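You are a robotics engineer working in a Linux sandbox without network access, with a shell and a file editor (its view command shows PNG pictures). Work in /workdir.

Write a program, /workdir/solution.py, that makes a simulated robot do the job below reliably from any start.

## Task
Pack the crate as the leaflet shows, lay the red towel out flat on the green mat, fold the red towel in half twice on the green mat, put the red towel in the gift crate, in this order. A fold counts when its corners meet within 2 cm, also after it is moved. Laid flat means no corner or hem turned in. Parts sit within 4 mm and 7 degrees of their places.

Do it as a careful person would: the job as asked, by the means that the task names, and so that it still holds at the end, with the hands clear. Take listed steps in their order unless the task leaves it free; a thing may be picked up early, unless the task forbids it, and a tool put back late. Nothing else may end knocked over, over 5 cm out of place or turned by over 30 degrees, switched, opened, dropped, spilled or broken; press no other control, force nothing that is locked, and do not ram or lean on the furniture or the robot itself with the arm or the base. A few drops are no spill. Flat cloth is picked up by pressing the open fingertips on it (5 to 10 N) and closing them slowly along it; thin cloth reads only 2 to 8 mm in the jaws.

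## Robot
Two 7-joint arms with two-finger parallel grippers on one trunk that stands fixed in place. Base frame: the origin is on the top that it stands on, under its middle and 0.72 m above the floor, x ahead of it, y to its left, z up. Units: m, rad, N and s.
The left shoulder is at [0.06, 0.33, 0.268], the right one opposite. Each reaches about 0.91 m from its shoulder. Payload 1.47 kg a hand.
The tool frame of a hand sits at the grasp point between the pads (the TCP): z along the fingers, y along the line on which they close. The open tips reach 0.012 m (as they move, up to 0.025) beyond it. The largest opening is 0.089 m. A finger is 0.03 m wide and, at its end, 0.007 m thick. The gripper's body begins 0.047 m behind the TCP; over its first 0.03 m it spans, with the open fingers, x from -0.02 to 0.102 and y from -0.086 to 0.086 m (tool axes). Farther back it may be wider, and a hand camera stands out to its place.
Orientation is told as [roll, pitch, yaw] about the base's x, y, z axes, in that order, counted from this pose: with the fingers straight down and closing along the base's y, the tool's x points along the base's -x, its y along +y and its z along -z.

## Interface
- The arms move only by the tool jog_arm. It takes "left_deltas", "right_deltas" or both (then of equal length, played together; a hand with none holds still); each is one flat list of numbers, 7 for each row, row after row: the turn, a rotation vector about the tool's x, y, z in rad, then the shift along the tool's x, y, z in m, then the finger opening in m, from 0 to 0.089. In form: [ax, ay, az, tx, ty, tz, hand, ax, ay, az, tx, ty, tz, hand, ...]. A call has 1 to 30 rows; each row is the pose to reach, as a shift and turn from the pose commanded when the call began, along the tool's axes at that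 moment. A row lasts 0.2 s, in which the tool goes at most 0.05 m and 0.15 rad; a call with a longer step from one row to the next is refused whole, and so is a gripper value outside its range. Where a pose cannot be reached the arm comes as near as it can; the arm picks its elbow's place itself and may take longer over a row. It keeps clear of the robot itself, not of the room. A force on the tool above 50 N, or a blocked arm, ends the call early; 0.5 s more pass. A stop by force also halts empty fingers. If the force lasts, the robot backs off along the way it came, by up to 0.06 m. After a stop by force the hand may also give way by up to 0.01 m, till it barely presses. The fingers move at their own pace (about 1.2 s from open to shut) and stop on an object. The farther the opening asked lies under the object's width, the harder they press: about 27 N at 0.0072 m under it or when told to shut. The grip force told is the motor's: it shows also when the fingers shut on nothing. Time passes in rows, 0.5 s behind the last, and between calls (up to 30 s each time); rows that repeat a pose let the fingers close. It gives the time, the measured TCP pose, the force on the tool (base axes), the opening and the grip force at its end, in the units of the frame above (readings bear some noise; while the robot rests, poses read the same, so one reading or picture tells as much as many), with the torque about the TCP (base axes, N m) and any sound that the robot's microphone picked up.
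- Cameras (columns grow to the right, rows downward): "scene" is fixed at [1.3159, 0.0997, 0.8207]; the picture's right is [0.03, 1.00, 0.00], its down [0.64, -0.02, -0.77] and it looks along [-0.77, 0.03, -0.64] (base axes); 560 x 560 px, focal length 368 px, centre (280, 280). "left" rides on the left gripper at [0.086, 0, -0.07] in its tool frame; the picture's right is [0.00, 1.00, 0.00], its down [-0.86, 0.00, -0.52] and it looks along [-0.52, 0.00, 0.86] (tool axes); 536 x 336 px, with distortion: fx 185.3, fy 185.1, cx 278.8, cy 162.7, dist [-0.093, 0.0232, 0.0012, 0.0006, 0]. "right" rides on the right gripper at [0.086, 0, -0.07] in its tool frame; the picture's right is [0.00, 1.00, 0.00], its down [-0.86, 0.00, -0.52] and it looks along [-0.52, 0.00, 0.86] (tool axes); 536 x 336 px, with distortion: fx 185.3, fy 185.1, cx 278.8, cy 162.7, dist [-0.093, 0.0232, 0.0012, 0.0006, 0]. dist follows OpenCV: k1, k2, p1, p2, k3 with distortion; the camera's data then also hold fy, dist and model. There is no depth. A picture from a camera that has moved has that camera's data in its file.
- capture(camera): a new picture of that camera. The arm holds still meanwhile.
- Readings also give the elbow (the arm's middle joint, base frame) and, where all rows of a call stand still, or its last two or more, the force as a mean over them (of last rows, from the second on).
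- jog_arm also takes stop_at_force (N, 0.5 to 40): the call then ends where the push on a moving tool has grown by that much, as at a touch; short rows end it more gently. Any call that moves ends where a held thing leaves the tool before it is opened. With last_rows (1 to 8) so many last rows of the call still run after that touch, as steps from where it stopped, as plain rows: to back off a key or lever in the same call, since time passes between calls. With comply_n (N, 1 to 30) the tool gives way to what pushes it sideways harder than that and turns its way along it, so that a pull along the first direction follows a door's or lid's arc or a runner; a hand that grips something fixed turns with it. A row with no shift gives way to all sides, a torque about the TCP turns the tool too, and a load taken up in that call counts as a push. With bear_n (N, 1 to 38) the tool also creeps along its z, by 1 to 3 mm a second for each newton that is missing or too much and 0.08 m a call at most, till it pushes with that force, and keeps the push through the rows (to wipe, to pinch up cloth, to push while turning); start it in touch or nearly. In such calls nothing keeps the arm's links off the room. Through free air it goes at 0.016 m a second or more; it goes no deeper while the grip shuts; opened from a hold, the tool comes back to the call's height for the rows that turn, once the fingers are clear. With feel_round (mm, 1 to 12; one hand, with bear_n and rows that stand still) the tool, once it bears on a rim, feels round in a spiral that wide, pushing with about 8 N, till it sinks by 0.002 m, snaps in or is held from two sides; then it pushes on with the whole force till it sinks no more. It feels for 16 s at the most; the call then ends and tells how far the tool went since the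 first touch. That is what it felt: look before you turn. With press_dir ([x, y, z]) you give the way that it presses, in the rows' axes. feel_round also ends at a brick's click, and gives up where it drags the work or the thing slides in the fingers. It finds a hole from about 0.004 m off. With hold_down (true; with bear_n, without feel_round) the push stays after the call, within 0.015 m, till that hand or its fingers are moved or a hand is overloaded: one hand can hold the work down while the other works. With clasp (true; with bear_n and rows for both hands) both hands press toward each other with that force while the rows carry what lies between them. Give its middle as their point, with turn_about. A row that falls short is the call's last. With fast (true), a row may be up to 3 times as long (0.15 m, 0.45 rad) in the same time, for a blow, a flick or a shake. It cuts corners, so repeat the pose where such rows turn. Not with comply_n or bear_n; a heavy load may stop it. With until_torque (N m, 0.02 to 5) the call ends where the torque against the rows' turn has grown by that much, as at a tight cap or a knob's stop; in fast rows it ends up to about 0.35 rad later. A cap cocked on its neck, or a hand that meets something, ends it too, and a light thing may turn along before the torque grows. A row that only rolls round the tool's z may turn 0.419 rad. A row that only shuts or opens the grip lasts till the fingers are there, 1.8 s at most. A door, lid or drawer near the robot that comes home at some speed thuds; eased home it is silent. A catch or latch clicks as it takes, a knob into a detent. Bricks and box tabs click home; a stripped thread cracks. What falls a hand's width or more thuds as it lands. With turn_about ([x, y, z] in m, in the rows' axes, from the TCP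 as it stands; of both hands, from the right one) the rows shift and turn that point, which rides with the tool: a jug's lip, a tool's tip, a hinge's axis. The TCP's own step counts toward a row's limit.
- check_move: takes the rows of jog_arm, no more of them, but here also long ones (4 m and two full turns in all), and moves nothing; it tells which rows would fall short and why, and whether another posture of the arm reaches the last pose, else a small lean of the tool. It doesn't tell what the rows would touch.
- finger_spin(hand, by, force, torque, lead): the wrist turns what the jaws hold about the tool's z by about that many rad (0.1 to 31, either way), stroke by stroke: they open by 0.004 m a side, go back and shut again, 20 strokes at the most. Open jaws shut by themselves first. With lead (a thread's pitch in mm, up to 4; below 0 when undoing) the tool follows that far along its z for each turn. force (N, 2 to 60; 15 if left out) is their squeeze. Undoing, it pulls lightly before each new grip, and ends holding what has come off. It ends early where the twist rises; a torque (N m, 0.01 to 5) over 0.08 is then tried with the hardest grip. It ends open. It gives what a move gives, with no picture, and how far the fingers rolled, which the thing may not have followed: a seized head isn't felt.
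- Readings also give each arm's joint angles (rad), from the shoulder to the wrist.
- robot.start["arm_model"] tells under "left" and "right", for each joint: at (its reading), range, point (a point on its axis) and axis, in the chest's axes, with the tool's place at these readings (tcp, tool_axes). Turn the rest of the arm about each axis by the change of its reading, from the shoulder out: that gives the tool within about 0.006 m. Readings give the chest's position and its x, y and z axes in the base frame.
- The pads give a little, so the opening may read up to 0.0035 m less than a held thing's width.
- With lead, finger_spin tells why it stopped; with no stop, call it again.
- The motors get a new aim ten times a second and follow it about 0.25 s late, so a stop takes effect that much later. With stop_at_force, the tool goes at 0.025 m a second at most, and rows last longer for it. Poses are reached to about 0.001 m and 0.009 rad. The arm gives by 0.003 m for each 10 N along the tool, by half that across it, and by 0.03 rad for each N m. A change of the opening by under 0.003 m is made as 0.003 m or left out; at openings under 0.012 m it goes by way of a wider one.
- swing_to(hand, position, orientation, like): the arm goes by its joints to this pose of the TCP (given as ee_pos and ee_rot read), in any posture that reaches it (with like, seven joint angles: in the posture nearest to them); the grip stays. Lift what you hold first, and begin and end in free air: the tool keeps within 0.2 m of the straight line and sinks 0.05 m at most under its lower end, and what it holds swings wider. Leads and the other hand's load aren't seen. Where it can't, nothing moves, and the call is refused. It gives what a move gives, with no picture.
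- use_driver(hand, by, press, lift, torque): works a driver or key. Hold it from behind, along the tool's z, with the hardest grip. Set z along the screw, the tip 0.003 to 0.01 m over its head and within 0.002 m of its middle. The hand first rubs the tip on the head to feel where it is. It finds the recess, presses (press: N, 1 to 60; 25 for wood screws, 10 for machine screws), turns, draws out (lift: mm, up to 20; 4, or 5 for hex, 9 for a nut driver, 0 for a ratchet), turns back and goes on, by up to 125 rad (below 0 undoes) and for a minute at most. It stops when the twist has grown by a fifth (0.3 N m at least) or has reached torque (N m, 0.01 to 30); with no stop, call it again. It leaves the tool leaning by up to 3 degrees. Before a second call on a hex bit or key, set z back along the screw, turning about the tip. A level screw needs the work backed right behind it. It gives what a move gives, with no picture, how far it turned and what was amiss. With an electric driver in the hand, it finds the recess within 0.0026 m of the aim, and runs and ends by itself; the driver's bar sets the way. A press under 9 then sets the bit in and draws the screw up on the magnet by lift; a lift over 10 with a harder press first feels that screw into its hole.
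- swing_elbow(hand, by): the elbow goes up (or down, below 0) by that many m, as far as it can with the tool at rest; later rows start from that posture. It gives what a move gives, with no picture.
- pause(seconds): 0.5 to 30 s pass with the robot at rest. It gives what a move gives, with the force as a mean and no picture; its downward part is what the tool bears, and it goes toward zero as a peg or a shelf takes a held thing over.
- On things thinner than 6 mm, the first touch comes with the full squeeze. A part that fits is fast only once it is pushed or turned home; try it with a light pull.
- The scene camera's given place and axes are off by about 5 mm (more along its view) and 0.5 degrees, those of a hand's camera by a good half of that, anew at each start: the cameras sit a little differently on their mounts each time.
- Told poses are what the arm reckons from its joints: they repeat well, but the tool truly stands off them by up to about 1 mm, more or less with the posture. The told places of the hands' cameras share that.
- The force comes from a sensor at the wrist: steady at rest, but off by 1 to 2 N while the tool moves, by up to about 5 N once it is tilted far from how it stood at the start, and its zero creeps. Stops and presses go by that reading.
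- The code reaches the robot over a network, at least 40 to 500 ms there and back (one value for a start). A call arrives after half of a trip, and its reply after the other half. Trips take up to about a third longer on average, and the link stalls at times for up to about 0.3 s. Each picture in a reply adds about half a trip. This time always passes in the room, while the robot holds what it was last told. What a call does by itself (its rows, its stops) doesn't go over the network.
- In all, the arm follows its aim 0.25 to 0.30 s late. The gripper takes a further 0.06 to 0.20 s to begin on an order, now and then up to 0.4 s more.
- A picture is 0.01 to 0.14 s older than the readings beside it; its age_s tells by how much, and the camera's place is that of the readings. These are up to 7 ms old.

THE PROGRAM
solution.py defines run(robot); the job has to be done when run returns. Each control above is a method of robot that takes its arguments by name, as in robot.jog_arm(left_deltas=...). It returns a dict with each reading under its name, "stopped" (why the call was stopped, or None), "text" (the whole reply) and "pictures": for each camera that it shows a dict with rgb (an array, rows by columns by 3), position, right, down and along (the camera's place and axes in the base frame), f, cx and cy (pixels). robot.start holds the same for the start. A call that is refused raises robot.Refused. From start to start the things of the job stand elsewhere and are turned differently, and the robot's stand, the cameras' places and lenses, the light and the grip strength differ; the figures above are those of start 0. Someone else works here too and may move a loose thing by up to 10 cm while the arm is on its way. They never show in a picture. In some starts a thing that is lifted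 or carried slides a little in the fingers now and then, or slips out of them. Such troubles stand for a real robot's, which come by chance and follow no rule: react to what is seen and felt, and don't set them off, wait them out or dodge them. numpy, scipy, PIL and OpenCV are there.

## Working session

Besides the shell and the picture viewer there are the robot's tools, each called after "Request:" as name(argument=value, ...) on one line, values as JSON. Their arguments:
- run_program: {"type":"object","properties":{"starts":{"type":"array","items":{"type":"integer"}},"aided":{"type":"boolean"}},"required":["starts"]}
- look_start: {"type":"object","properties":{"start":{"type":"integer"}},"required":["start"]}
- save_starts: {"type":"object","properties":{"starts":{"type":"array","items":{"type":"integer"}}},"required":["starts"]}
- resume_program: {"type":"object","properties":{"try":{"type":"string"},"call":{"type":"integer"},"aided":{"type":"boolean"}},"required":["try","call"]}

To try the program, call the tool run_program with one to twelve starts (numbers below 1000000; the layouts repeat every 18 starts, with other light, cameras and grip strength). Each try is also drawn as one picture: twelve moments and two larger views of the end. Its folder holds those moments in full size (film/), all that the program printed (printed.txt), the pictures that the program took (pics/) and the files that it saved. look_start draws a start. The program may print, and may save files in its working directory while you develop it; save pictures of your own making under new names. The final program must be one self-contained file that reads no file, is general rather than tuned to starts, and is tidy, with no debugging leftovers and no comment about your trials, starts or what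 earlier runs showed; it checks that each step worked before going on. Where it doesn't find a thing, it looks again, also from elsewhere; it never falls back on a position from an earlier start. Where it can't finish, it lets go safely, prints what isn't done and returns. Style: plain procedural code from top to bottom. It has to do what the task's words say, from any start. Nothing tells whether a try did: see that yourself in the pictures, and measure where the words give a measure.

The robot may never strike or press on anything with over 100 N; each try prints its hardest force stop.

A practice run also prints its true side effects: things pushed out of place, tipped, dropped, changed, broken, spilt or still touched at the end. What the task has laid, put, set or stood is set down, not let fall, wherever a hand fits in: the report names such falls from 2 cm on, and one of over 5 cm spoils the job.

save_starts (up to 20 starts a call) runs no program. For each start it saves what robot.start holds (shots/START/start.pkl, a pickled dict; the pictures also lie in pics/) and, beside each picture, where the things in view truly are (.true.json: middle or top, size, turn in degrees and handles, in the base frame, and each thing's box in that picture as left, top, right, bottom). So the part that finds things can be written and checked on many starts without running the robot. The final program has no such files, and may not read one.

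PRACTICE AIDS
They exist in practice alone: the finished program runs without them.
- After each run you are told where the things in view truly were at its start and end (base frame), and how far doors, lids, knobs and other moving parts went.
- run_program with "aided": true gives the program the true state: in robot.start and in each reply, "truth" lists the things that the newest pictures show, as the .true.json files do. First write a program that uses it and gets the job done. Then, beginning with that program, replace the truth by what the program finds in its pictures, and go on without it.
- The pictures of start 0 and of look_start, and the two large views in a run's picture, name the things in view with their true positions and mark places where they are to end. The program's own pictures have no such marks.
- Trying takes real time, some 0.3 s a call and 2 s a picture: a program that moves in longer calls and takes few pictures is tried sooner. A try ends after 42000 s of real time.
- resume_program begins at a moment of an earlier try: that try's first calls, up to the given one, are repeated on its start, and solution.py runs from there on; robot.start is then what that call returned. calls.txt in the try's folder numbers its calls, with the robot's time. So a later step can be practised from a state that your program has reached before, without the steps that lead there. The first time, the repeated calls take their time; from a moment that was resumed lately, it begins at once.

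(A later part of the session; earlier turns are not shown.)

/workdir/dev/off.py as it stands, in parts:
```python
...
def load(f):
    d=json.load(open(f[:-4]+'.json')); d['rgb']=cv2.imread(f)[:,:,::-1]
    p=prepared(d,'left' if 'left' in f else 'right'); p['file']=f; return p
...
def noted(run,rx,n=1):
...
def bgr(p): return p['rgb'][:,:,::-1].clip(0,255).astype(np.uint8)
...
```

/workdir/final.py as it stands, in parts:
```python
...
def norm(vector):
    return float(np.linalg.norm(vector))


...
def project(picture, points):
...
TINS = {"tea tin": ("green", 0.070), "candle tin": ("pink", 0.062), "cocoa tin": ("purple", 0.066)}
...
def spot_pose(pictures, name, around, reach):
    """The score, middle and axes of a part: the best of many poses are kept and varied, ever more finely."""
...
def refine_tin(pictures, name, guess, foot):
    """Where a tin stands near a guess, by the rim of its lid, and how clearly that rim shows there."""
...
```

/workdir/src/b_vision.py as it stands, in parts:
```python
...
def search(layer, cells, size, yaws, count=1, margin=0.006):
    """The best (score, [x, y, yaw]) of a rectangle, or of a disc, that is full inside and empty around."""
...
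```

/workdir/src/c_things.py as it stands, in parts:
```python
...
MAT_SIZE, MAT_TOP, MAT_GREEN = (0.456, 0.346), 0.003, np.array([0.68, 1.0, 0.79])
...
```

```bash
cd /workdir; f() { grep -n "^#" runs/140_start$1/log.txt | sed -n '/check second short/,$p' | sed 's/np.float64//g; s/  */ /g' | cut -c1-150 | head -$2; }; f 1026 36; echo; f 1033 22; echo; f 1013 16
```

```text
137:# check second short divider 0.0 [-0.3933 -0.309 -5.1894] 0.77 [([-0.001, 0.566, 0.03], -135.0, 0, 0.005), ([-0.056, 0.622, 0.03], -135.0, 0, 0.00
142:# tea tin [0.6803 0.0075] 0.85 2.67 0.0 [([0.68, 0.007, 0.035], -120.0, 0, 0.0)]
146:# TROUBLE the fingers missed the tea tin
159:# spotted tea tin 0.57 0.5
160:# located [ 0.7524 -0.0109 0.0388] [ 0.2091 -0.5695 0.7949] [([0.738, -0.011, 0.035], -121.0, 0, 0.0)]
164:# plan 2 [('(-583,47,60)', (0.18))]
168:# short by 0.00029489035987596834 [([0.738, -0.011, 0.035], -121.0, 0, 0.0)]
176:# stood [([0.298, 0.181, 0.029], -137.0, 89, -0.007)]
187:# spotted tea tin 0.49 0.34
188:# located [ 0.339 0.1292 -0.0079] [ 0.833 -0.4712 -0.2901] [([0.298, 0.181, 0.029], -137.0, 89, -0.007)]
197:# spotted tea tin 0.51 0.41
198:# located [0.2981 0.1645 0.0171] [0.1149 0.6138 0.781 ] [([0.298, 0.181, 0.029], -137.0, 89, -0.007)]
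202:# plan 2 [('(-166,-127,38)', (0.0))]
205:# short by 0.017270564220219466 [([0.297, 0.18, 0.029], -137.0, 89, -0.006)]
208:# TROUBLE the fingers missed the tea tin
221:# spotted tea tin 0.46 0.36
222:# located [0.295 0.1651 0.0094] [-0.0133 -0.4998 -0.8661] [([0.292, 0.18, 0.029], -139.0, 89, -0.006)]
226:# plan 2 [('(-160,-131,33)', (0.0))]
229:# short by 0.023862933410149684 [([0.292, 0.18, 0.029], -139.0, 89, -0.006)]
230:# TROUBLE the fingers met something at the tea tin
243:# spotted tea tin 0.47 0.38
244:# located [0.2941 0.1655 0.0079] [ 0.2777 0.4001 -0.8734] [([0.292, 0.179, 0.029], -139.0, 89, -0.006)]
248:# plan 2 [('(-159,-132,31)', (0.0))]
251:# short by 0.025045678719221174 [([0.292, 0.18, 0.029], -139.0, 90, -0.007)]
252:# TROUBLE the fingers met something at the tea tin
264:# spotted tea tin 0.47 0.36
265:# located [0.294 0.1662 0.0062] [ 0.026 0.4708 -0.8819] [([0.293, 0.18, 0.029], -139.0, 89, -0.007)]
269:# plan 2 [('(-158,-132,30)', (0.0))]
272:# short by 0.026715960476258332 [([0.292, 0.18, 0.029], -138.0, 90, -0.007)]
273:# TROUBLE the fingers met something at the tea tin
286:# spotted tea tin 0.46 0.38
287:# located [0.2948 0.1657 0.0069] [ 0.2094 -0.4154 -0.8852] [([0.292, 0.18, 0.029], -138.0, 90, -0.007)]
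291:# plan 2 [('(-159,-131,31)', (0.0))]
294:# short by 0.027008342467923697 [([0.291, 0.18, 0.029], -138.0, 90, -0.007)]
295:# TROUBLE the fingers met something at the tea tin
307:# spotted tea tin 0.44 0.33

206:# check second short divider 0.0 [ 0.4392 0.1773 -7.1613] 0.9 [([0.599, 0.401, 0.03], 180.0, 0, 0.005), ([0.6, 0.478, 0.03], 180.0, 0, 0.005)]
211:# tea tin [ 0.809 -0.332] 0.89 2.89 0.2 [([0.806, -0.333, 0.035], 111.0, 0, 0.0)]
220:# stood [([0.539, -0.067, 0.038], 126.0, 0, 0.003)]
233:# spotted tea tin 0.47 0.27
234:# located [ 0.5231 -0.0575 0.0273] [0.436 0.1855 0.8806] [([0.539, -0.067, 0.038], 126.0, 0, 0.003)]
239:# TROUBLE the tea tin lies out of reach
248:# spotted tea tin 0.35 0.37
249:# located [0.0434 0.488 0.0437] [ 0.7774 -0.3148 -0.5446] [([0.539, -0.067, 0.038], 126.0, 0, 0.003)]
261:# spotted tea tin 0.29 0.27
262:# located [0.0441 0.4763 0.0196] [ 0.5891 0.0368 -0.8072] [([0.539, -0.067, 0.038], 126.0, 0, 0.003)]
272:# spotted tea tin 0.12 0.0
273:# located [0.0803 0.5714 0.0574] [-0.4429 0.567 -0.6945] [([0.539, -0.067, 0.038], 126.0, 0, 0.003)]
283:# spotted tea tin 0.36 0.24
284:# located [0.0428 0.4751 0.0283] [-0.4842 -0.54 0.6884] [([0.539, -0.067, 0.038], 126.0, 0, 0.003)]
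295:# spotted tea tin 0.3 0.48
296:# located [0.035 0.4816 0.042 ] [ 0.6094 -0.6274 -0.4848] [([0.539, -0.067, 0.038], 126.0, 0, 0.003)]
309:# spotted tea tin 0.26 0.29
310:# located [0.0433 0.4763 0.0173] [-0.4091 0.3869 -0.8264] [([0.539, -0.067, 0.038], 126.0, 0, 0.003)]
311:# TROUBLE the tea tin was not found
324:# spotted tea tin 0.27 0.27
325:# located [0.0436 0.4765 0.0173] [ 0.0138 -0.5679 -0.823 ] [([0.539, -0.067, 0.038], 126.0, 0, 0.003)]
336:# spotted tea tin 0.29 0.32

170:# check second short divider 0.0 [ 0.379 0.9436 -6.3218] 0.94 [([0.0, 0.566, 0.03], -135.0, 0, 0.005), ([-0.056, 0.621, 0.03], -135.0, 0, 0.005)]
176:# tea tin [ 0.5865 -0.0215] 0.81 2.56 0.0 [([0.586, -0.022, 0.035], -142.0, 0, 0.0)]
186:# crate [ 34.845 656.7469 5503.2899] 0.85
189:# tea tin down 0.0001
193:# crate [ 34.8813 656.5289 5503.3296] 0.87
194:# check tea tin [0.25 0.75] 0.71 [([0.024, 0.533, 0.04], 26.0, 0, 0.005)]
198:# candle tin [0.5805 0.261 ] 0.81 3.28 0.0 [([0.58, 0.261, 0.031], -117.0, 0, 0.0)]
206:# crate [ 35.3431 657.0551 5501.0778] 0.76
209:# candle tin down 0.0065
213:# crate [ 35.0863 656.8 5500.5673] 0.86
214:# check candle tin [0.75 2.5 ] 0.9 [([-0.032, 0.591, 0.036], 10.0, 0, 0.005)]
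219:# cocoa tin [0.719 0.0905] 0.82 2.81 0.0 [([0.718, 0.091, 0.033], 60.0, 0, 0.0)]
227:# crate [ 34.8152 656.9555 5501.1511] 0.7
230:# cocoa tin down 0.0026
234:# crate [ 35.0244 657.3218 5501.8109] 0.91
235:# check cocoa tin [1.25 0. ] 0.85 [([-0.088, 0.645, 0.038], -145.0, 0, 0.005)]
```

```bash
cd /workdir/dev; sed -n 68,72p ../src/c_things.py; cat > t18.py <<'E'
from off import *
rows=[]
for run,k,T in (('140_start1026',0,(0.738,-0.011,0.035)),('140_start1026',3,(0.292,0.18,0.029)),('140_start1033',0,(0.539,-0.067,0.038))):
    N=noted(run,r'^# spotted tea',4)[k]; P=[load(f) for f in N[2]]; ims=[]
    for p in P:
        c=project(p,np.array(T)); ims.append(cv2.resize(cv2.getRectSubPix(bgr(p),(150,150),(float(c[0]),float(c[1]))),None,fx=2.4,fy=2.4,interpolation=cv2.INTER_CUBIC))
    rows.append(np.hstack(ims)); print(refine_tin(P,'tea tin',np.array(T)+0.015,MAT_TOP))
cv2.imwrite('/workdir/viz/a.png',np.vstack(rows))
E
python t18.py; cd ..; sed -n 236,275p runs/140_start1013/log.txt | sed 's/  */ /g; s/ q=.*\] \(\[\|{\)/ \1/; s/ q=.*//' | cut -c1-170
```

```text
def edge_colour(name):
    """The tea tin and the greeting board may stand before their own colour: the mat's and the table's."""
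    return None if name in ("tea tin", "greeting board") else PART_COLOURS[name]


(array([ 0.7355, -0.01  ]), np.float32(0.7336819))
(array([0.3043, 0.1893]), np.float32(0.4895298))
(array([ 0.5393, -0.067 ]), np.float32(0.66514343))
181 jog_a t=363.7 (5) l n=30 p=[0.5377, 0.2444, 0.1925] r=[-0.002, 0.0, 2.555] F=[0.3, 0.0, 0.1] T=[-0.01, 0.03, 0.0] w=0.0252 g=0.0
182 jog_a t=365.2 (1) l n=4 p=[0.528, 0.1671, 0.1379] r=[0.0, 0.002, 2.349] F=[0.1, 0.0, 0.5] T=[0.0, 0.0, 0.01] w=0.0252 g=0.1
183 capture {'camera': 'left'}
# greeting board [0.5266 0.1664 2.3602] 0.98
184 jog_a t=366.2 (1) l n=1 p=[0.5272, 0.1674, 0.122] r=[0.0, 0.002, 2.358] F=[0.0, 0.0, 0.4] T=[-0.01, -0.01, 0.01] w=0.0252 g=0.0
185 jog_a t=368.3 (1) l n=7 p=[0.5277, 0.1681, 0.0899] r=[0.0, 0.002, 2.358] F=[0.1, 0.4, 0.5] T=[-0.06, 0.01, 0.0] w=0.0252 g=0.1 {'stop_at_force': 4.0} 
186 jog_a t=370.0 (2) l n=1 p=[0.5273, 0.1673, 0.0902] r=[0.005, 0.002, 2.356] F=[-1.7, -1.6, 0.9] T=[-0.16, 0.1, -0.02] w=0.0039 g=25.7
187 jog_a t=376.8 (9) l n=30 p=[0.3315, 0.3965, 0.1897] r=[0.002, -0.002, -2.967] F=[0.0, -0.1, 0.2] T=[0.0, -0.02, 0.0] w=0.0039 g=25.3
188 jog_a t=382.6 (9) l n=26 p=[-0.0661, 0.5547, 0.1594] r=[-0.002, -0.002, -0.78] F=[0.1, 0.1, 0.3] T=[-0.01, -0.01, 0.0] w=0.0039 g=25.5
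189 swing t=383.7 (1) l n=0 p=[-0.0661, 0.555, 0.1598] r=[-0.002, -0.002, -0.78] F=[0.0, 0.3, 0.4] T=[-0.05, -0.02, 0.0] w=0.0039 g=26.2 {'by': 0.3} ['left hand out of re
190 capture {'camera': 'left'}
# crate [ 35.1338 656.7998 5501.8999] 0.82
# hold [([-0.066, 0.555, 0.108], -45.0, 0, 0.066)] [-0.0661 0.555 0.1598]
191 jog_a t=385.0 (2) l n=2 p=[-0.0661, 0.555, 0.1599] r=[-0.002, -0.002, -0.78] F=[0.0, 0.3, 0.4] T=[-0.04, -0.02, 0.0] w=0.0039 g=25.8
192 jog_a t=386.3 (2) l n=3 p=[-0.0661, 0.5548, 0.1552] r=[-0.002, -0.002, -0.78] F=[0.2, 0.0, 0.3] T=[0.0, 0.02, 0.0] w=0.0039 g=26.1
193 jog_a t=392.9 (9) l n=30 p=[-0.0658, 0.555, 0.1196] r=[-0.002, -0.002, -0.78] F=[0.0, 0.1, 0.2] T=[-0.03, -0.02, 0.0] w=0.0039 g=25.2 {'stop_at_force': 1.8} 
194 jog_a t=394.6 (2) l n=16 p=[-0.0659, 0.5549, 0.116] r=[-0.002, -0.002, -0.78] F=[0.3, -0.1, 0.8] T=[-0.03, 0.01, 0.01] w=0.0039 g=25.7 {'stop_at_force': 1.8} ["stoppe
195 jog_a t=395.5 (1) l n=1 p=[-0.066, 0.5551, 0.116] r=[-0.002, -0.002, -0.78] F=[1.0, -0.4, 3.0] T=[-0.05, 0.05, 0.0] w=0.0039 g=25.9
# foot 0.033 [-0.0234 -0.4912 0.0359] 2.6 0.04
196 check_move every row is in reach
197 jog_a t=398.3 (4) l n=10 p=[0.0641, 0.6864, 0.1184] r=[0.001, 0.002, -0.33] F=[0.1, 0.0, 0.4] T=[-0.01, -0.02, 0.01] w=0.0039 g=25.6
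198 jog_a t=401.4 (4) l n=30 p=[0.0638, 0.6863, 0.0989] r=[0.0, 0.002, -0.33] F=[0.3, -0.1, 0.9] T=[-0.06, 0.02, 0.01] w=0.0039 g=25.6 {'stop_at_force': 3.0} ["stopped in
199 jog_a t=402.5 (2) l n=1 p=[0.0638, 0.6864, 0.0988] r=[0.0, 0.002, -0.332] F=[0.2, 0.2, 0.3] T=[-0.03, 0.01, 0.01] w=0.012 g=0.0
200 jog_a t=403.4 (1) l n=1 p=[0.0639, 0.6859, 0.0885] r=[0.0, 0.002, -0.332] F=[0.0, 0.3, 0.1] T=[-0.05, -0.01, 0.0] w=0.012 g=0.1
201 jog_a t=404.6 (2) l n=1 p=[0.0639, 0.6859, 0.0885] r=[0.002, 0.002, -0.332] F=[0.1, 0.3, 0.3] T=[-0.04, 0.0, 0.01] w=0.0039 g=26.2
# regripped [([0.064, 0.686, 0.048], -19.0, 0, 0.005)]
202 jog_a t=407.0 (3) l n=8 p=[-0.0652, 0.5546, 0.1589] r=[0.002, 0.004, -0.78] F=[-0.1, 0.5, 0.3] T=[-0.07, -0.03, 0.01] w=0.0039 g=25.5
203 capture {'camera': 'left'}
# crate [ 34.8698 656.6652 5502.1886] 0.82
# hold [([-0.065, 0.556, 0.118], -45.0, 0, 0.076)] [-0.0652 0.5546 0.1589]
204 jog_a t=408.3 (1) l n=2 p=[-0.066, 0.5553, 0.1591] r=[0.002, 0.004, -0.78] F=[0.0, 0.3, 0.2] T=[-0.05, -0.01, -0.01] w=0.0039 g=25.2
205 jog_a t=409.6 (2) l n=3 p=[-0.0659, 0.5546, 0.1553] r=[0.002, 0.004, -0.78] F=[0.3, 0.3, 0.1] T=[-0.06, 0.02, 0.0] w=0.0039 g=25.7
206 jog_a t=416.3 (8) l n=30 p=[-0.0655, 0.5545, 0.1188] r=[0.002, 0.004, -0.78] F=[0.2, 0.2, 0.1] T=[-0.03, 0.0, 0.01] w=0.0039 g=25.7 {'stop_at_force': 1.8} 
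207 jog_a t=419.8 (5) l n=16 p=[-0.0658, 0.5548, 0.1053] r=[0.004, 0.004, -0.78] F=[0.4, -0.1, 0.8] T=[-0.02, -0.01, 0.0] w=0.0039 g=25.4 {'stop_at_force': 1.8} ["stopped
# IN greeting board 0.0223 [ 0.2834 -0.1204 0.0267]
208 jog_a t=420.9 (2) l n=1 p=[-0.0658, 0.5548, 0.1052] r=[0.002, 0.004, -0.78] F=[0.2, -0.1, 0.4] T=[0.0, 0.01, 0.0] w=0.0127 g=0.0
209 jog_a t=422.3 (1) l n=4 p=[-0.0654, 0.5543, 0.1759] r=[0.004, 0.005, -0.78] F=[0.2, -0.1, 0.2] T=[0.0, 0.0, -0.01] w=0.0127 g=0.0
210 jog_a t=423.2 (1) l n=1 p=[-0.0656, 0.5542, 0.1755] r=[0.002, 0.004, -0.78] F=[0.3, 0.1, 0.3] T=[-0.03, 0.02, 0.01] w=0.0127 g=0.0
211 capture {'camera': 'left'}
# check greeting board 0.0 [ -1.2744 0.0466 -61.9157] 0.53 [([-0.067, 0.555, 0.065], -45.0, 2, 0.022)]
```

View /workdir/viz/a.png

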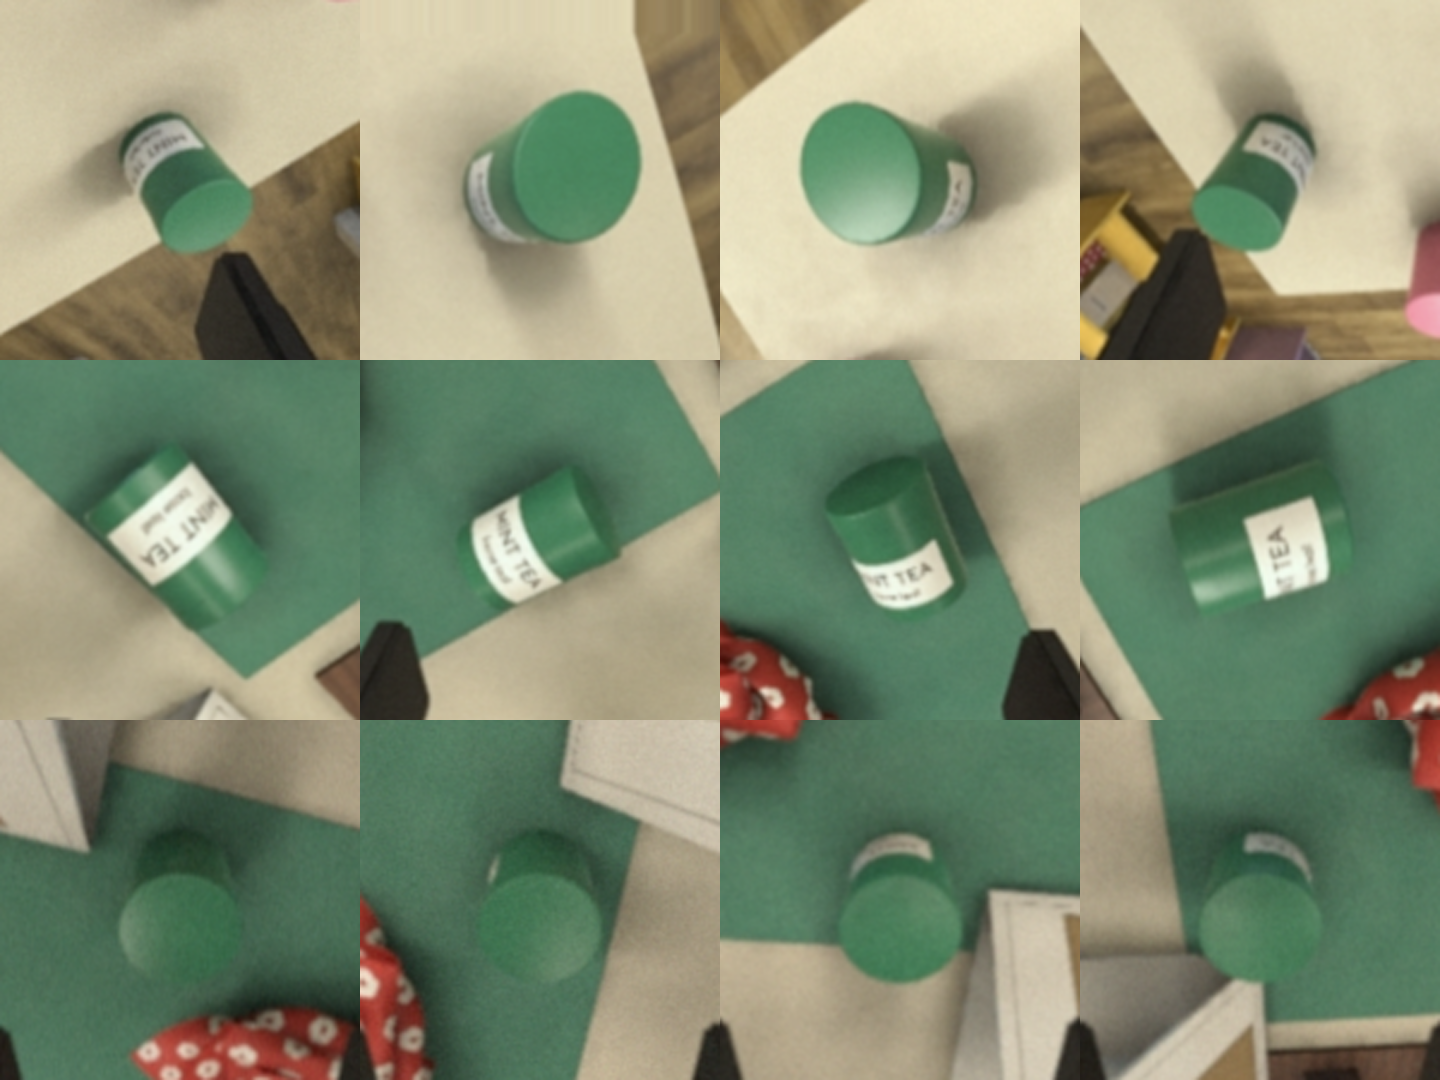

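```bash
cd /workdir/dev; sed -n 125,144p ../src/b_vision.py; cat > t19.py <<'E'
from off import *
import time
def cases(limit=2):
    out=[]
    for d in sorted(glob.glob('/workdir/runs/1[2-9][0-9]_start*')):
        run=os.path.basename(d)
        if not os.path.exists(d+'/cal.pkl') or not os.path.exists(d+'/log.txt'): continue
        N=noted(run,r'^# (spotted|located)',4); last=[]
        for a,b in zip(N[::2],N[1::2]):
            name=' '.join(a[0].split()[2:-2]); m=re.search(r'\[\(\[.*',b[0])
            if name not in TINS or not m: continue
            t=eval(m.group(0))[0]; T=np.array(t[0]); v=np.array([float(x) for x in re.findall(r'-?\d+\.?\d*',b[0])[:3]])
            if sum(norm(T-q)<0.01 for q in last)>=1 or norm(v-T)>0.3: continue
            last.append(T); out.append((run,name,a[2],T,t[2]))
    return out
def test(sel=lambda c:True):
    for c in filter(sel,cases()):
        run,name,fs,T,tilt=c; noted(run,'xxxx'); P=[load(f) for f in fs]; around=np.mean([p['told'][0] for p in P],0); t=time.time(); res=[]
        for k in range(2):
            s,m,ax=spot_pose(P,name,around,0.3); res.append('%.2f err %2d tilt %2d'%(s,norm(m-T)*1e3,np.degrees(np.arccos(abs(ax[2,2])))))
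        print(run,name,T,tilt,'|',*res,'rim %.2f'%refine_tin(P,name,m,MAT_TOP)[1],'%.1fs'%(time.time()-t))
spot_pose.__globals__['note']=lambda *a:0
if __name__=='__main__': test()
E
python t19.py
```

```text
def edge(start, end, face, other, spacing, least=1):
    """Samples (point, half length, face normal, face normal) of the edge between two faces."""
    start, end = np.array(start, float), np.array(end, float)
    count = max(least, round(norm(end - start) / spacing))
    step = (end - start) / count
    return [(start + (k + 0.5) * step, 0.35 * step, face, other) for k in range(count)]


def prism(corners, low, high, spacing):
    """The edges of an upright convex solid; its corners go round counter-clockwise."""
    corners = [at_height(corner, 0) for corner in corners]
    edges, least = [], 4 if len(corners) == 4 else 1
    for before, a, b in zip(corners[-1:] + corners, corners, corners[1:] + corners):
        side, last_side = unit(np.cross(b - a, UP)), unit(np.cross(a - before, UP))
        edges += edge(a + high * UP, b + high * UP, UP, side, spacing, least)
        edges += edge(a + low * UP, b + low * UP, -UP, side, spacing, least)
        edges += edge(a + low * UP, a + high * UP, side, last_side, spacing)
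    return np.array(edges)


133_start1013 tea tin [ 0.536 -0.08   0.026] 89 | 0.73 err  1 tilt 86 0.73 err  1 tilt 86 rim 0.44 3.1s
133_start1015 tea tin [ 0.524 -0.043  0.038] 0 | 0.52 err  4 tilt  8 0.52 err  4 tilt  8 rim 0.71 3.2s
133_start1016 candle tin [0.773 0.112 0.031] 0 | 0.54 err 13 tilt 39 0.55 err 13 tilt 38 rim 0.79 2.6s
133_start1016 candle tin [0.276 0.187 0.029] 89 | 0.70 err  0 tilt 89 0.69 err  0 tilt 89 rim 0.51 2.7s
133_start1016 candle tin [0.262 0.196 0.034] 0 | 0.72 err  0 tilt  0 0.72 err  0 tilt  0 rim 0.89 2.6s
140_start1023 candle tin [0.676 0.08  0.031] 0 | 0.72 err  0 tilt  0 0.72 err  1 tilt  1 rim 0.72 2.7s
140_start1024 candle tin [0.703 0.149 0.031] 0 | 0.62 err  1 tilt  1 0.62 err  1 tilt  1 rim 0.71 2.9s
140_start1026 tea tin [ 0.738 -0.011  0.035] 0 | 0.57 err 15 tilt 38 0.57 err 15 tilt 43 rim 0.73 3.4s
140_start1026 tea tin [0.298 0.181 0.029] 89 | 0.49 err 71 tilt 70 0.49 err 74 tilt 77 rim 0.46 3.5s
140_start1026 tea tin [0.268 0.21  0.029] 89 | 0.46 err 24 tilt 37 0.46 err 24 tilt 36 rim 0.52 3.2s
140_start1028 tea tin [0.604 0.276 0.035] 0 | 0.58 err  1 tilt  2 0.58 err  1 tilt  2 rim 0.66 3.2s
140_start1033 tea tin [ 0.539 -0.067  0.038] 0 | 0.47 err 21 tilt 18 0.47 err 20 tilt 18 rim 0.67 3.2s
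```

```bash
cd /workdir && wc -l src/*.py && cat src/d_pack.py | sed -n 1,330p
```

```text
   291 src/a_motion.py
   217 src/b_vision.py
   241 src/c_things.py
   626 src/d_pack.py
   594 src/e_towel.py
   155 src/f_fold.py
    50 src/g_run.py
  2174 total
# ---------------------------------------------------------------- looking round

BEARINGS = {"left": (-0.7, 2.2), "right": (-0.9, 1.2)}      # within which a hand looks out over the table


def look_along(hand, bearings):
    """Pictures from high up, leaning outward at these bearings from the hand's base."""
    pictures = []
    for bearing in np.clip(bearings, *BEARINGS[hand]):
        place = at_height(SHOULDER[hand] + 0.4 * along(bearing), SAFE_HEIGHT)
        travel(hand, place, tool_axes(bearing + np.pi, 0.6 * along(bearing)), SAFE_HEIGHT)
        pictures.append(look(hand))
    return pictures


def park(hand):
    bearing, distance = (1.31, 0.46) if hand == "left" else (-0.26, 0.33)
    place = at_height(SHOULDER[hand] + distance * along(bearing), SAFE_HEIGHT)
    if norm(aim(hand)[0] - place) > 0.01:
        travel(hand, place, tool_axes(bearing + np.pi), SAFE_HEIGHT)


def stand_by(hand):
    """Waits beside the mat, past the leaflet, from where the hand can go down on a straight way."""
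    bearing = bearing_of(hand, state["mat"]) + (0.4 if hand == "left" else -0.4)
    place = at_height(SHOULDER[hand] + 0.5 * along(bearing), SAFE_HEIGHT)
    travel(hand, place, tool_axes(bearing + np.pi), min(aim(hand)[0][2] + 0.1, SAFE_HEIGHT))


def views_round(hand, place, z):
    """Pictures of a place from its four sides, as far as the arm reaches them."""
    yaws = sorted(place[2] + np.pi / 2 * np.arange(4), key=lambda yaw: (yaw - bearing_of(hand, place)) % (2 * np.pi))
    pictures = []
    for yaw, eye_z, aside in zip(yaws, z + np.array([0.0, 0.03, -0.02, 0.01]), (0.05, -0.05, 0.05, -0.05)):
        view = viewpoint(at_height(place, eye_z) + aside * along(yaw + np.pi / 2), yaw, 0.35)
        if wrist_turn(hand, view[0], yaw) < 2.7 and can_reach(hand, *view):
            travel(hand, *view)
            pictures.append(look(hand))
    if not pictures:
        raise Trouble(f"the {hand} hand cannot look at the place")
    return pictures


def views_over(hand, place):
    """Pictures from right over a place, with the camera on four sides of it."""
    bearing, distance, pictures = bearing_of(hand, place), distance_of(hand, place), []
    over = at_height(SHOULDER[hand] + np.clip(distance, 0.26, 0.63) * along(bearing), 0.16)
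    lean = np.clip(3 * (distance - 0.63), 0, 0.4) * along(bearing)
    for aside in np.array([-2.2, -0.75, 0.75, 2.2]) * (1 if polar(hand, *aim(hand))[3] < np.pi else -1):
        travel(hand, over, tool_axes(bearing + np.pi + aside, lean), 0.0 if pictures else None, OPEN)
        pictures.append(look(hand))
    return pictures


def find(what, spot, pictures, hand="left", bearing=0.6):
    """Spots a thing in the pictures; till it shows, adds more of them from other places."""
    for asides in ([], [-0.35, 0.0, 0.35], [0.9, 0.55, -0.55, -0.9]):
        pictures += look_along(hand, bearing + np.array(asides))
        place = spot(pictures) if pictures else None
        if place is not None:
            return place
    raise Trouble(f"the {what} was not found")


def survey(start):
    """Looks over the table with both hands, finds the mat and the crate, and gives the pictures."""
    pictures = [prepared(start["pictures"][hand], hand) for hand in HANDS] + look_along("right", [0.35])
    park("right")
    pictures += look_along("left", [-0.52, 0.26, 1.05, 1.83])
    mat = find("green mat", spot_mat, pictures)
    mat[2] += np.pi * (along(mat[2] - np.pi / 2)[:2] @ mat[:2] < 0)
    state["mat"] = mat
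    pictures = balance_colours(pictures)
    measure_crate(find("crate", spot_crate, pictures), calibrate=True)
    state["mat"] = fit([picture for picture in pictures if picture["hand"] == "left"],
                       mat_outline(), "green", mat, (4, 2.5))[0]
    note("mat", state["mat"])
    return pictures


def measure_crate(guess, calibrate=False):
    """Finds which way round the crate stands; with calibrate also, on its edges, how the left camera sits."""
    outline = crate_outline()
    for z in (0.25, 0.28):
        pictures = views_round("left", guess, z)
        guesses = [shifted(guess, 0, y, yaw) for yaw in (0, np.pi) for y in (-0.012, 0, 0.012)]
        place = best_fit(pictures[:1], outline, "wood", guesses, (9, 5, 3, 2))[0]
        place = fit(pictures, outline, "wood", place, (9, 7))[0]
        place = fit(pictures, outline, "wood", place, (8, 6, 4), calibrate=calibrate)[0]
        place = best_fit(pictures, outline, "wood", [place, shifted(place, 0, 0, np.pi)], (2, 1.5))[0]
        place, share = fit(pictures, outline, "wood", place, (3, 2, 1.5), calibrate=calibrate)
        note("crate", place, round(share, 2), state["mount"]["left"] * 1e3, len(pictures))
        if share > (0.8 if calibrate else 0.5):
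            state["crate"] = place
            return
        state["mount"]["left"] *= not calibrate
    raise Trouble("the crate could not be measured")


def follow_crate():
    """Measures the crate from where the left hand is; if it has been moved, finds it again from above."""
    picture = look("left")
    place, share = fit([picture], crate_outline(), "wood", state["crate"], (7, 5, 3, 2, 1.5))
    note("crate", place * 1e3, round(share, 2))
    if share > 0.5:
        state["crate"] = place
        return picture
    measure_crate(find("crate", spot_crate, [], bearing=bearing_of("left", state["crate"])))
    return None


def look_at_crate(view, height=None):
    """Goes to the pose that view gives for the crate as it stands, and measures the crate from there."""
    for _ in range(3):
        travel("left", *view(), height)
        if follow_crate():
            return
    raise Trouble("the crate was lost from sight")


def place_in_crate(name):
    return shifted(state["crate"], *PLACES[name])


# ---------------------------------------------------------------- holding parts

GRIP_DEPTH = 0.002      # of the grasp point under a board's top edge
TIN_GRIP_DEPTH = 0.004


def holds_part(hand, width):
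    return grip_force(hand) > 5 and abs(opening(hand) - width + 0.001) < 0.0028


def grip_part(hand, name, width):
    set_fingers(hand, max(width - 0.008, 0.0))
    if not holds_part(hand, width):
        raise Trouble(f"the fingers missed the {name}")


def release(hand, slack=0.009):
    """Opens the fingers so little that a board cannot fall over between them, and draws them back."""
    set_fingers(hand, min(opening(hand) + slack, OPEN))
    move(hand, aim(hand)[0] - 0.07 * aim(hand)[1][:, 2], step=2 * slack)


def leaning(yaw, lean):
    """Fingers down, tipped toward the camera's side, so that the hand's body stays high."""
    return tool_axes(yaw, -lean * along(yaw))


def upright_pose(hand, name, place, z, lean):
    """A pose over a place, square to it, with the lean that keeps a held part upright."""
    yaws = place[2] + np.pi * np.arange(0, 2, 0.5 if name in TINS else 1)
    for yaw in sorted(yaws, key=lambda yaw: wrist_turn(hand, place, yaw)):
        low = at_height(place, 0.06), leaning(yaw, lean)
        if not cramped(hand, *low) and can_reach(hand, *low):
            return at_height(place, z), low[1]
    raise Trouble(f"the {hand} hand cannot set the {name} down there")


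def stand(hand, name, place, floor, lean=0.0, height=None):
    """Lowers a held part onto a level top."""
    travel(hand, *upright_pose(hand, name, place, floor + SIZES[name][2] + 0.028, lean), height)
    descend(hand, floor + 0.025, 3.0, step=0.002)


def stand_aside(hand, name, lean=0.0):
    """Leaves a held part on the near edge of the mat, where both hands reach it; gives that place."""
    place = np.r_[on_mat(-0.12, -0.125)[:2], state["mat"][2] + (name not in DIVIDERS) * np.pi / 2]
    park(OTHER[hand])
    stand(hand, name, place, MAT_TOP, lean)
    release(hand, 0.0045 if name in BOARDS else 0.009)
    note("stood", part(name))
    return place


# ---------------------------------------------------------------- boards

PLAY = 0.00075          # of a board in its slot, to each side
NOTCH_LEVEL = 0.028     # of a short divider's foot where its notch meets the long divider


def refine_board(pictures, name, guess):
    guesses = [shifted(guess, x, 0) for x in (0, -0.01, 0.01)]
    outline = part_outline(name, state["feet"][name])
    place, share = best_fit(pictures, outline, PART_COLOURS[name], guesses, (7, 4, 2.5, 1.5))
    note(name, place, round(share, 2))
    return place


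def measure_boards(hand, rack):
    """Looks at the rack from close by. A short divider's yaw points to its notch."""
    pictures = views_round(hand, rack, 0.26)
    long = find("long divider", lambda views: spot_rack(views, (rack, 0.25)), pictures, hand, bearing_of(hand, rack))[1]
    long = refine_board(pictures, "long divider", long)
    if hand == "right":
        long = fit(pictures, part_outline("long divider", RACK_TOP), "blue", long, (6, 4, 2.5, 1.5), calibrate=True)[0]
        note("right mount", long, state["mount"][hand] * 1e3)
    shorts = [refine_board(pictures, "first short divider", place)
              for place in spot_boards(pictures, "first short divider", (rack, 0.25), [long[2]], 2)]
    if len(shorts) < 2:
        raise Trouble("the short dividers were not found")
    ends = [np.array([[at_height(shifted(place, x, 0), z) for z in (0.012, 0.018, 0.024)] for place in shorts])
            for x in (0.034, -0.034)]
    ahead, behind = (sum(sample(contrast(picture, "yellow"), project(picture, points)).sum() for picture in pictures)
                     for points in ends)
    note("notch", ahead, behind)
    shorts = [shifted(place, 0, 0, np.pi * (ahead > behind)) for place in shorts]
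    greeting = refine_board(pictures, "greeting board", shifted(np.mean(shorts, 0), 0.11, 0, np.pi / 2))
    state["places"].update(zip(BOARDS, (long, *shorts, greeting)))


def grip_pose(place, z, flip=0.0):
    return at_height(place, z), tool_axes(place[2] + flip)


def take_board(hand, name, goal):
    """Takes a board by its top edge; gives by how much the hand's yaw must differ from the goal's."""
    place, foot = state["places"][name], state["feet"][name]
    flips = [(a, b) for a in (0, np.pi) for b in (0, np.pi) if a == b or "short" not in name]
    flip, goal_flip = min(flips, key=lambda pair: max(wrist_turn(hand, spot, spot[2] + half_turn)
                                                      for spot, half_turn in zip((place, goal), pair)))
    top = foot + SIZES[name][2]
    travel(hand, *grip_pose(place, top + 0.045, flip), width=0.025)
    place, share = fit([look(hand)], part_outline(name, foot), edge_colour(name), place, (3, 2, 1.5))
    note(name, place, round(share, 2))
    if share < 0.45:
        raise Trouble(f"the {name} is not where it was")
    move(hand, *grip_pose(place, top + 0.03, flip))
    if descend(hand, top - GRIP_DEPTH, 4.0):
        raise Trouble(f"the fingers met something at the {name}")
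    grip_part(hand, name, BOARD_THICKNESS)
    return goal_flip


def passing(name, gaps, softness):
    """The chance of each end to pass, for a board that is off by (along, across, skew).

    A short divider's front end passes where its notch fits over the long divider.
    """
    def within(gap):
        return expit((PLAY - gap) / softness)

    ahead, across, skew = np.moveaxis(gaps, -1, 0)
    front = within(abs(ahead)) if "short" in name else within(ahead) * within(abs(across + skew))
    return np.stack([within(-ahead) * within(abs(across - skew)), front], -1)


def push_to(z, unloaded):
    """The force and torque on the left hand when it is sent a little under z."""
    move("left", at_height(aim("left")[0], z - 0.0013), step=0.0015)
    return wrench("left") - unloaded


def slide_in(name, flip, doubt):
    """Lowers a held board into its slots. Each end that catches tells where they are not.

    Gives up where the board catches at a height that shows it to have slid or tipped in the fingers.
    """
    _, length, height = BOARDS[name]
    place, foot = place_in_crate(name), height - GRIP_DEPTH
    slots = doubt * state["chance"].normal(size=(500, 3)) * [1.3, 1, 2.4 * length]
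    chances, belief = passing(name, slots[:, None] - slots, 0.0003), np.ones(len(slots))
    suits = chances[..., 0] * (chances[..., 1] + 0.5 * ("short" in name))
    z = aim("left")[0][2] - 0.003
    for _ in range(14):
        x, y, skew = slots[np.argmax(suits @ belief)]
        play({"left": [(at_height(aim("left")[0], z + 0.003), aim("left")[1]),
                       grip_pose(shifted(place, x, y, 2 * skew / length), z + 0.003, flip)]})
        unloaded = wrench("left")
        push, torque = push_to(z, unloaded)
        if push[2] < 1.2:
            descend("left", SEATS[name] + foot - 0.004, 1.8, step=0.0012)
            z = pose("left")[0][2]
            if z - foot < SEATS[name] + 0.011:
                note("IN", name, round(z - foot, 4), np.array([x, y, skew]) * 1e3)
                return True
            push, torque = push_to(z, unloaded)
        tcp, axes = pose("left")
        off = tcp + foot * axes[:, 2] - at_height(place, 0)
        off, push, torque = np.array([off, push, torque]) @ turn(place[2] * UP)
        off[2] = wrap(yaw_and_lean(axes)[0] - place[2], np.pi) * length / 2
        note("foot", round(z - foot, 4), off * 1e3, round(push[2], 1), round(torque[1], 2))
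        if push[2] < 1.0:
            continue
        back, front = passing(name, off - slots, 0.00015).T
        if "short" in name and abs(z - foot - NOTCH_LEVEL - 0.003) < 0.007:
            belief *= (0.05 + back) * (1 - 0.95 * front)
        elif not -0.0035 < z - foot - RIM < (0.004 if "long" in name else 0.01):
            break
        elif "short" in name:
            belief *= 1 - 0.95 * back
        else:
            contact = -(torque[1] + foot * push[0]) / push[2] / length
            belief *= (1 - 0.95 * back * (contact < 0.27)) * (1 - 0.95 * front * (contact > -0.27))
    return False


def stands_in_place(name):
    """Looks at a board from over its edge and, while that leaves a doubt, from its sides."""
    outline, place, over = part_outline(name, SEATS[name]), place_in_crate(name), aim("left")[0]
    for aside in (0.0, -0.05, 0.05):
        move("left", over + aside * along(place[2] + np.pi / 2))
        seen, share = fit([look("left")], outline[outline[:, 0, 2] > RIM], edge_colour(name), place)
        note("check", name, aside, (seen - place) * 1e3, round(share, 2), part(name))
        if share > 0.5 and norm((seen - place)[:2]) < 0.008:
            return True
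    return False


def put_board(name, flip):
    """Sets a board into its slots. If it does not go in, it is stood on the crate's floor for a new grip."""
    below = SIZES[name][2] - GRIP_DEPTH
    z, height = DIVIDER_TOP + 0.022 + below, None
    for doubt in (0.0007, 0.0009, 0.0011, 0.0013):
        look_at_crate(lambda: grip_pose(place_in_crate(name), z, flip), height)
        note("hold", part(name), pose("left")[0])
        if slide_in(name, flip, doubt):
            break
        height = z
        stand("left", name, shifted(state["crate"], 0, BAY_Y, 0.45), FLOOR, height=height)
        set_fingers("left", 0.012)
        move("left", at_height(aim("left")[0], FLOOR + below))
        grip_part("left", name, BOARD_THICKNESS)
        note("regripped", part(name))
    else:
        raise Trouble(f"the {name} did not go in")
    release("left")
    if not stands_in_place(name):
```

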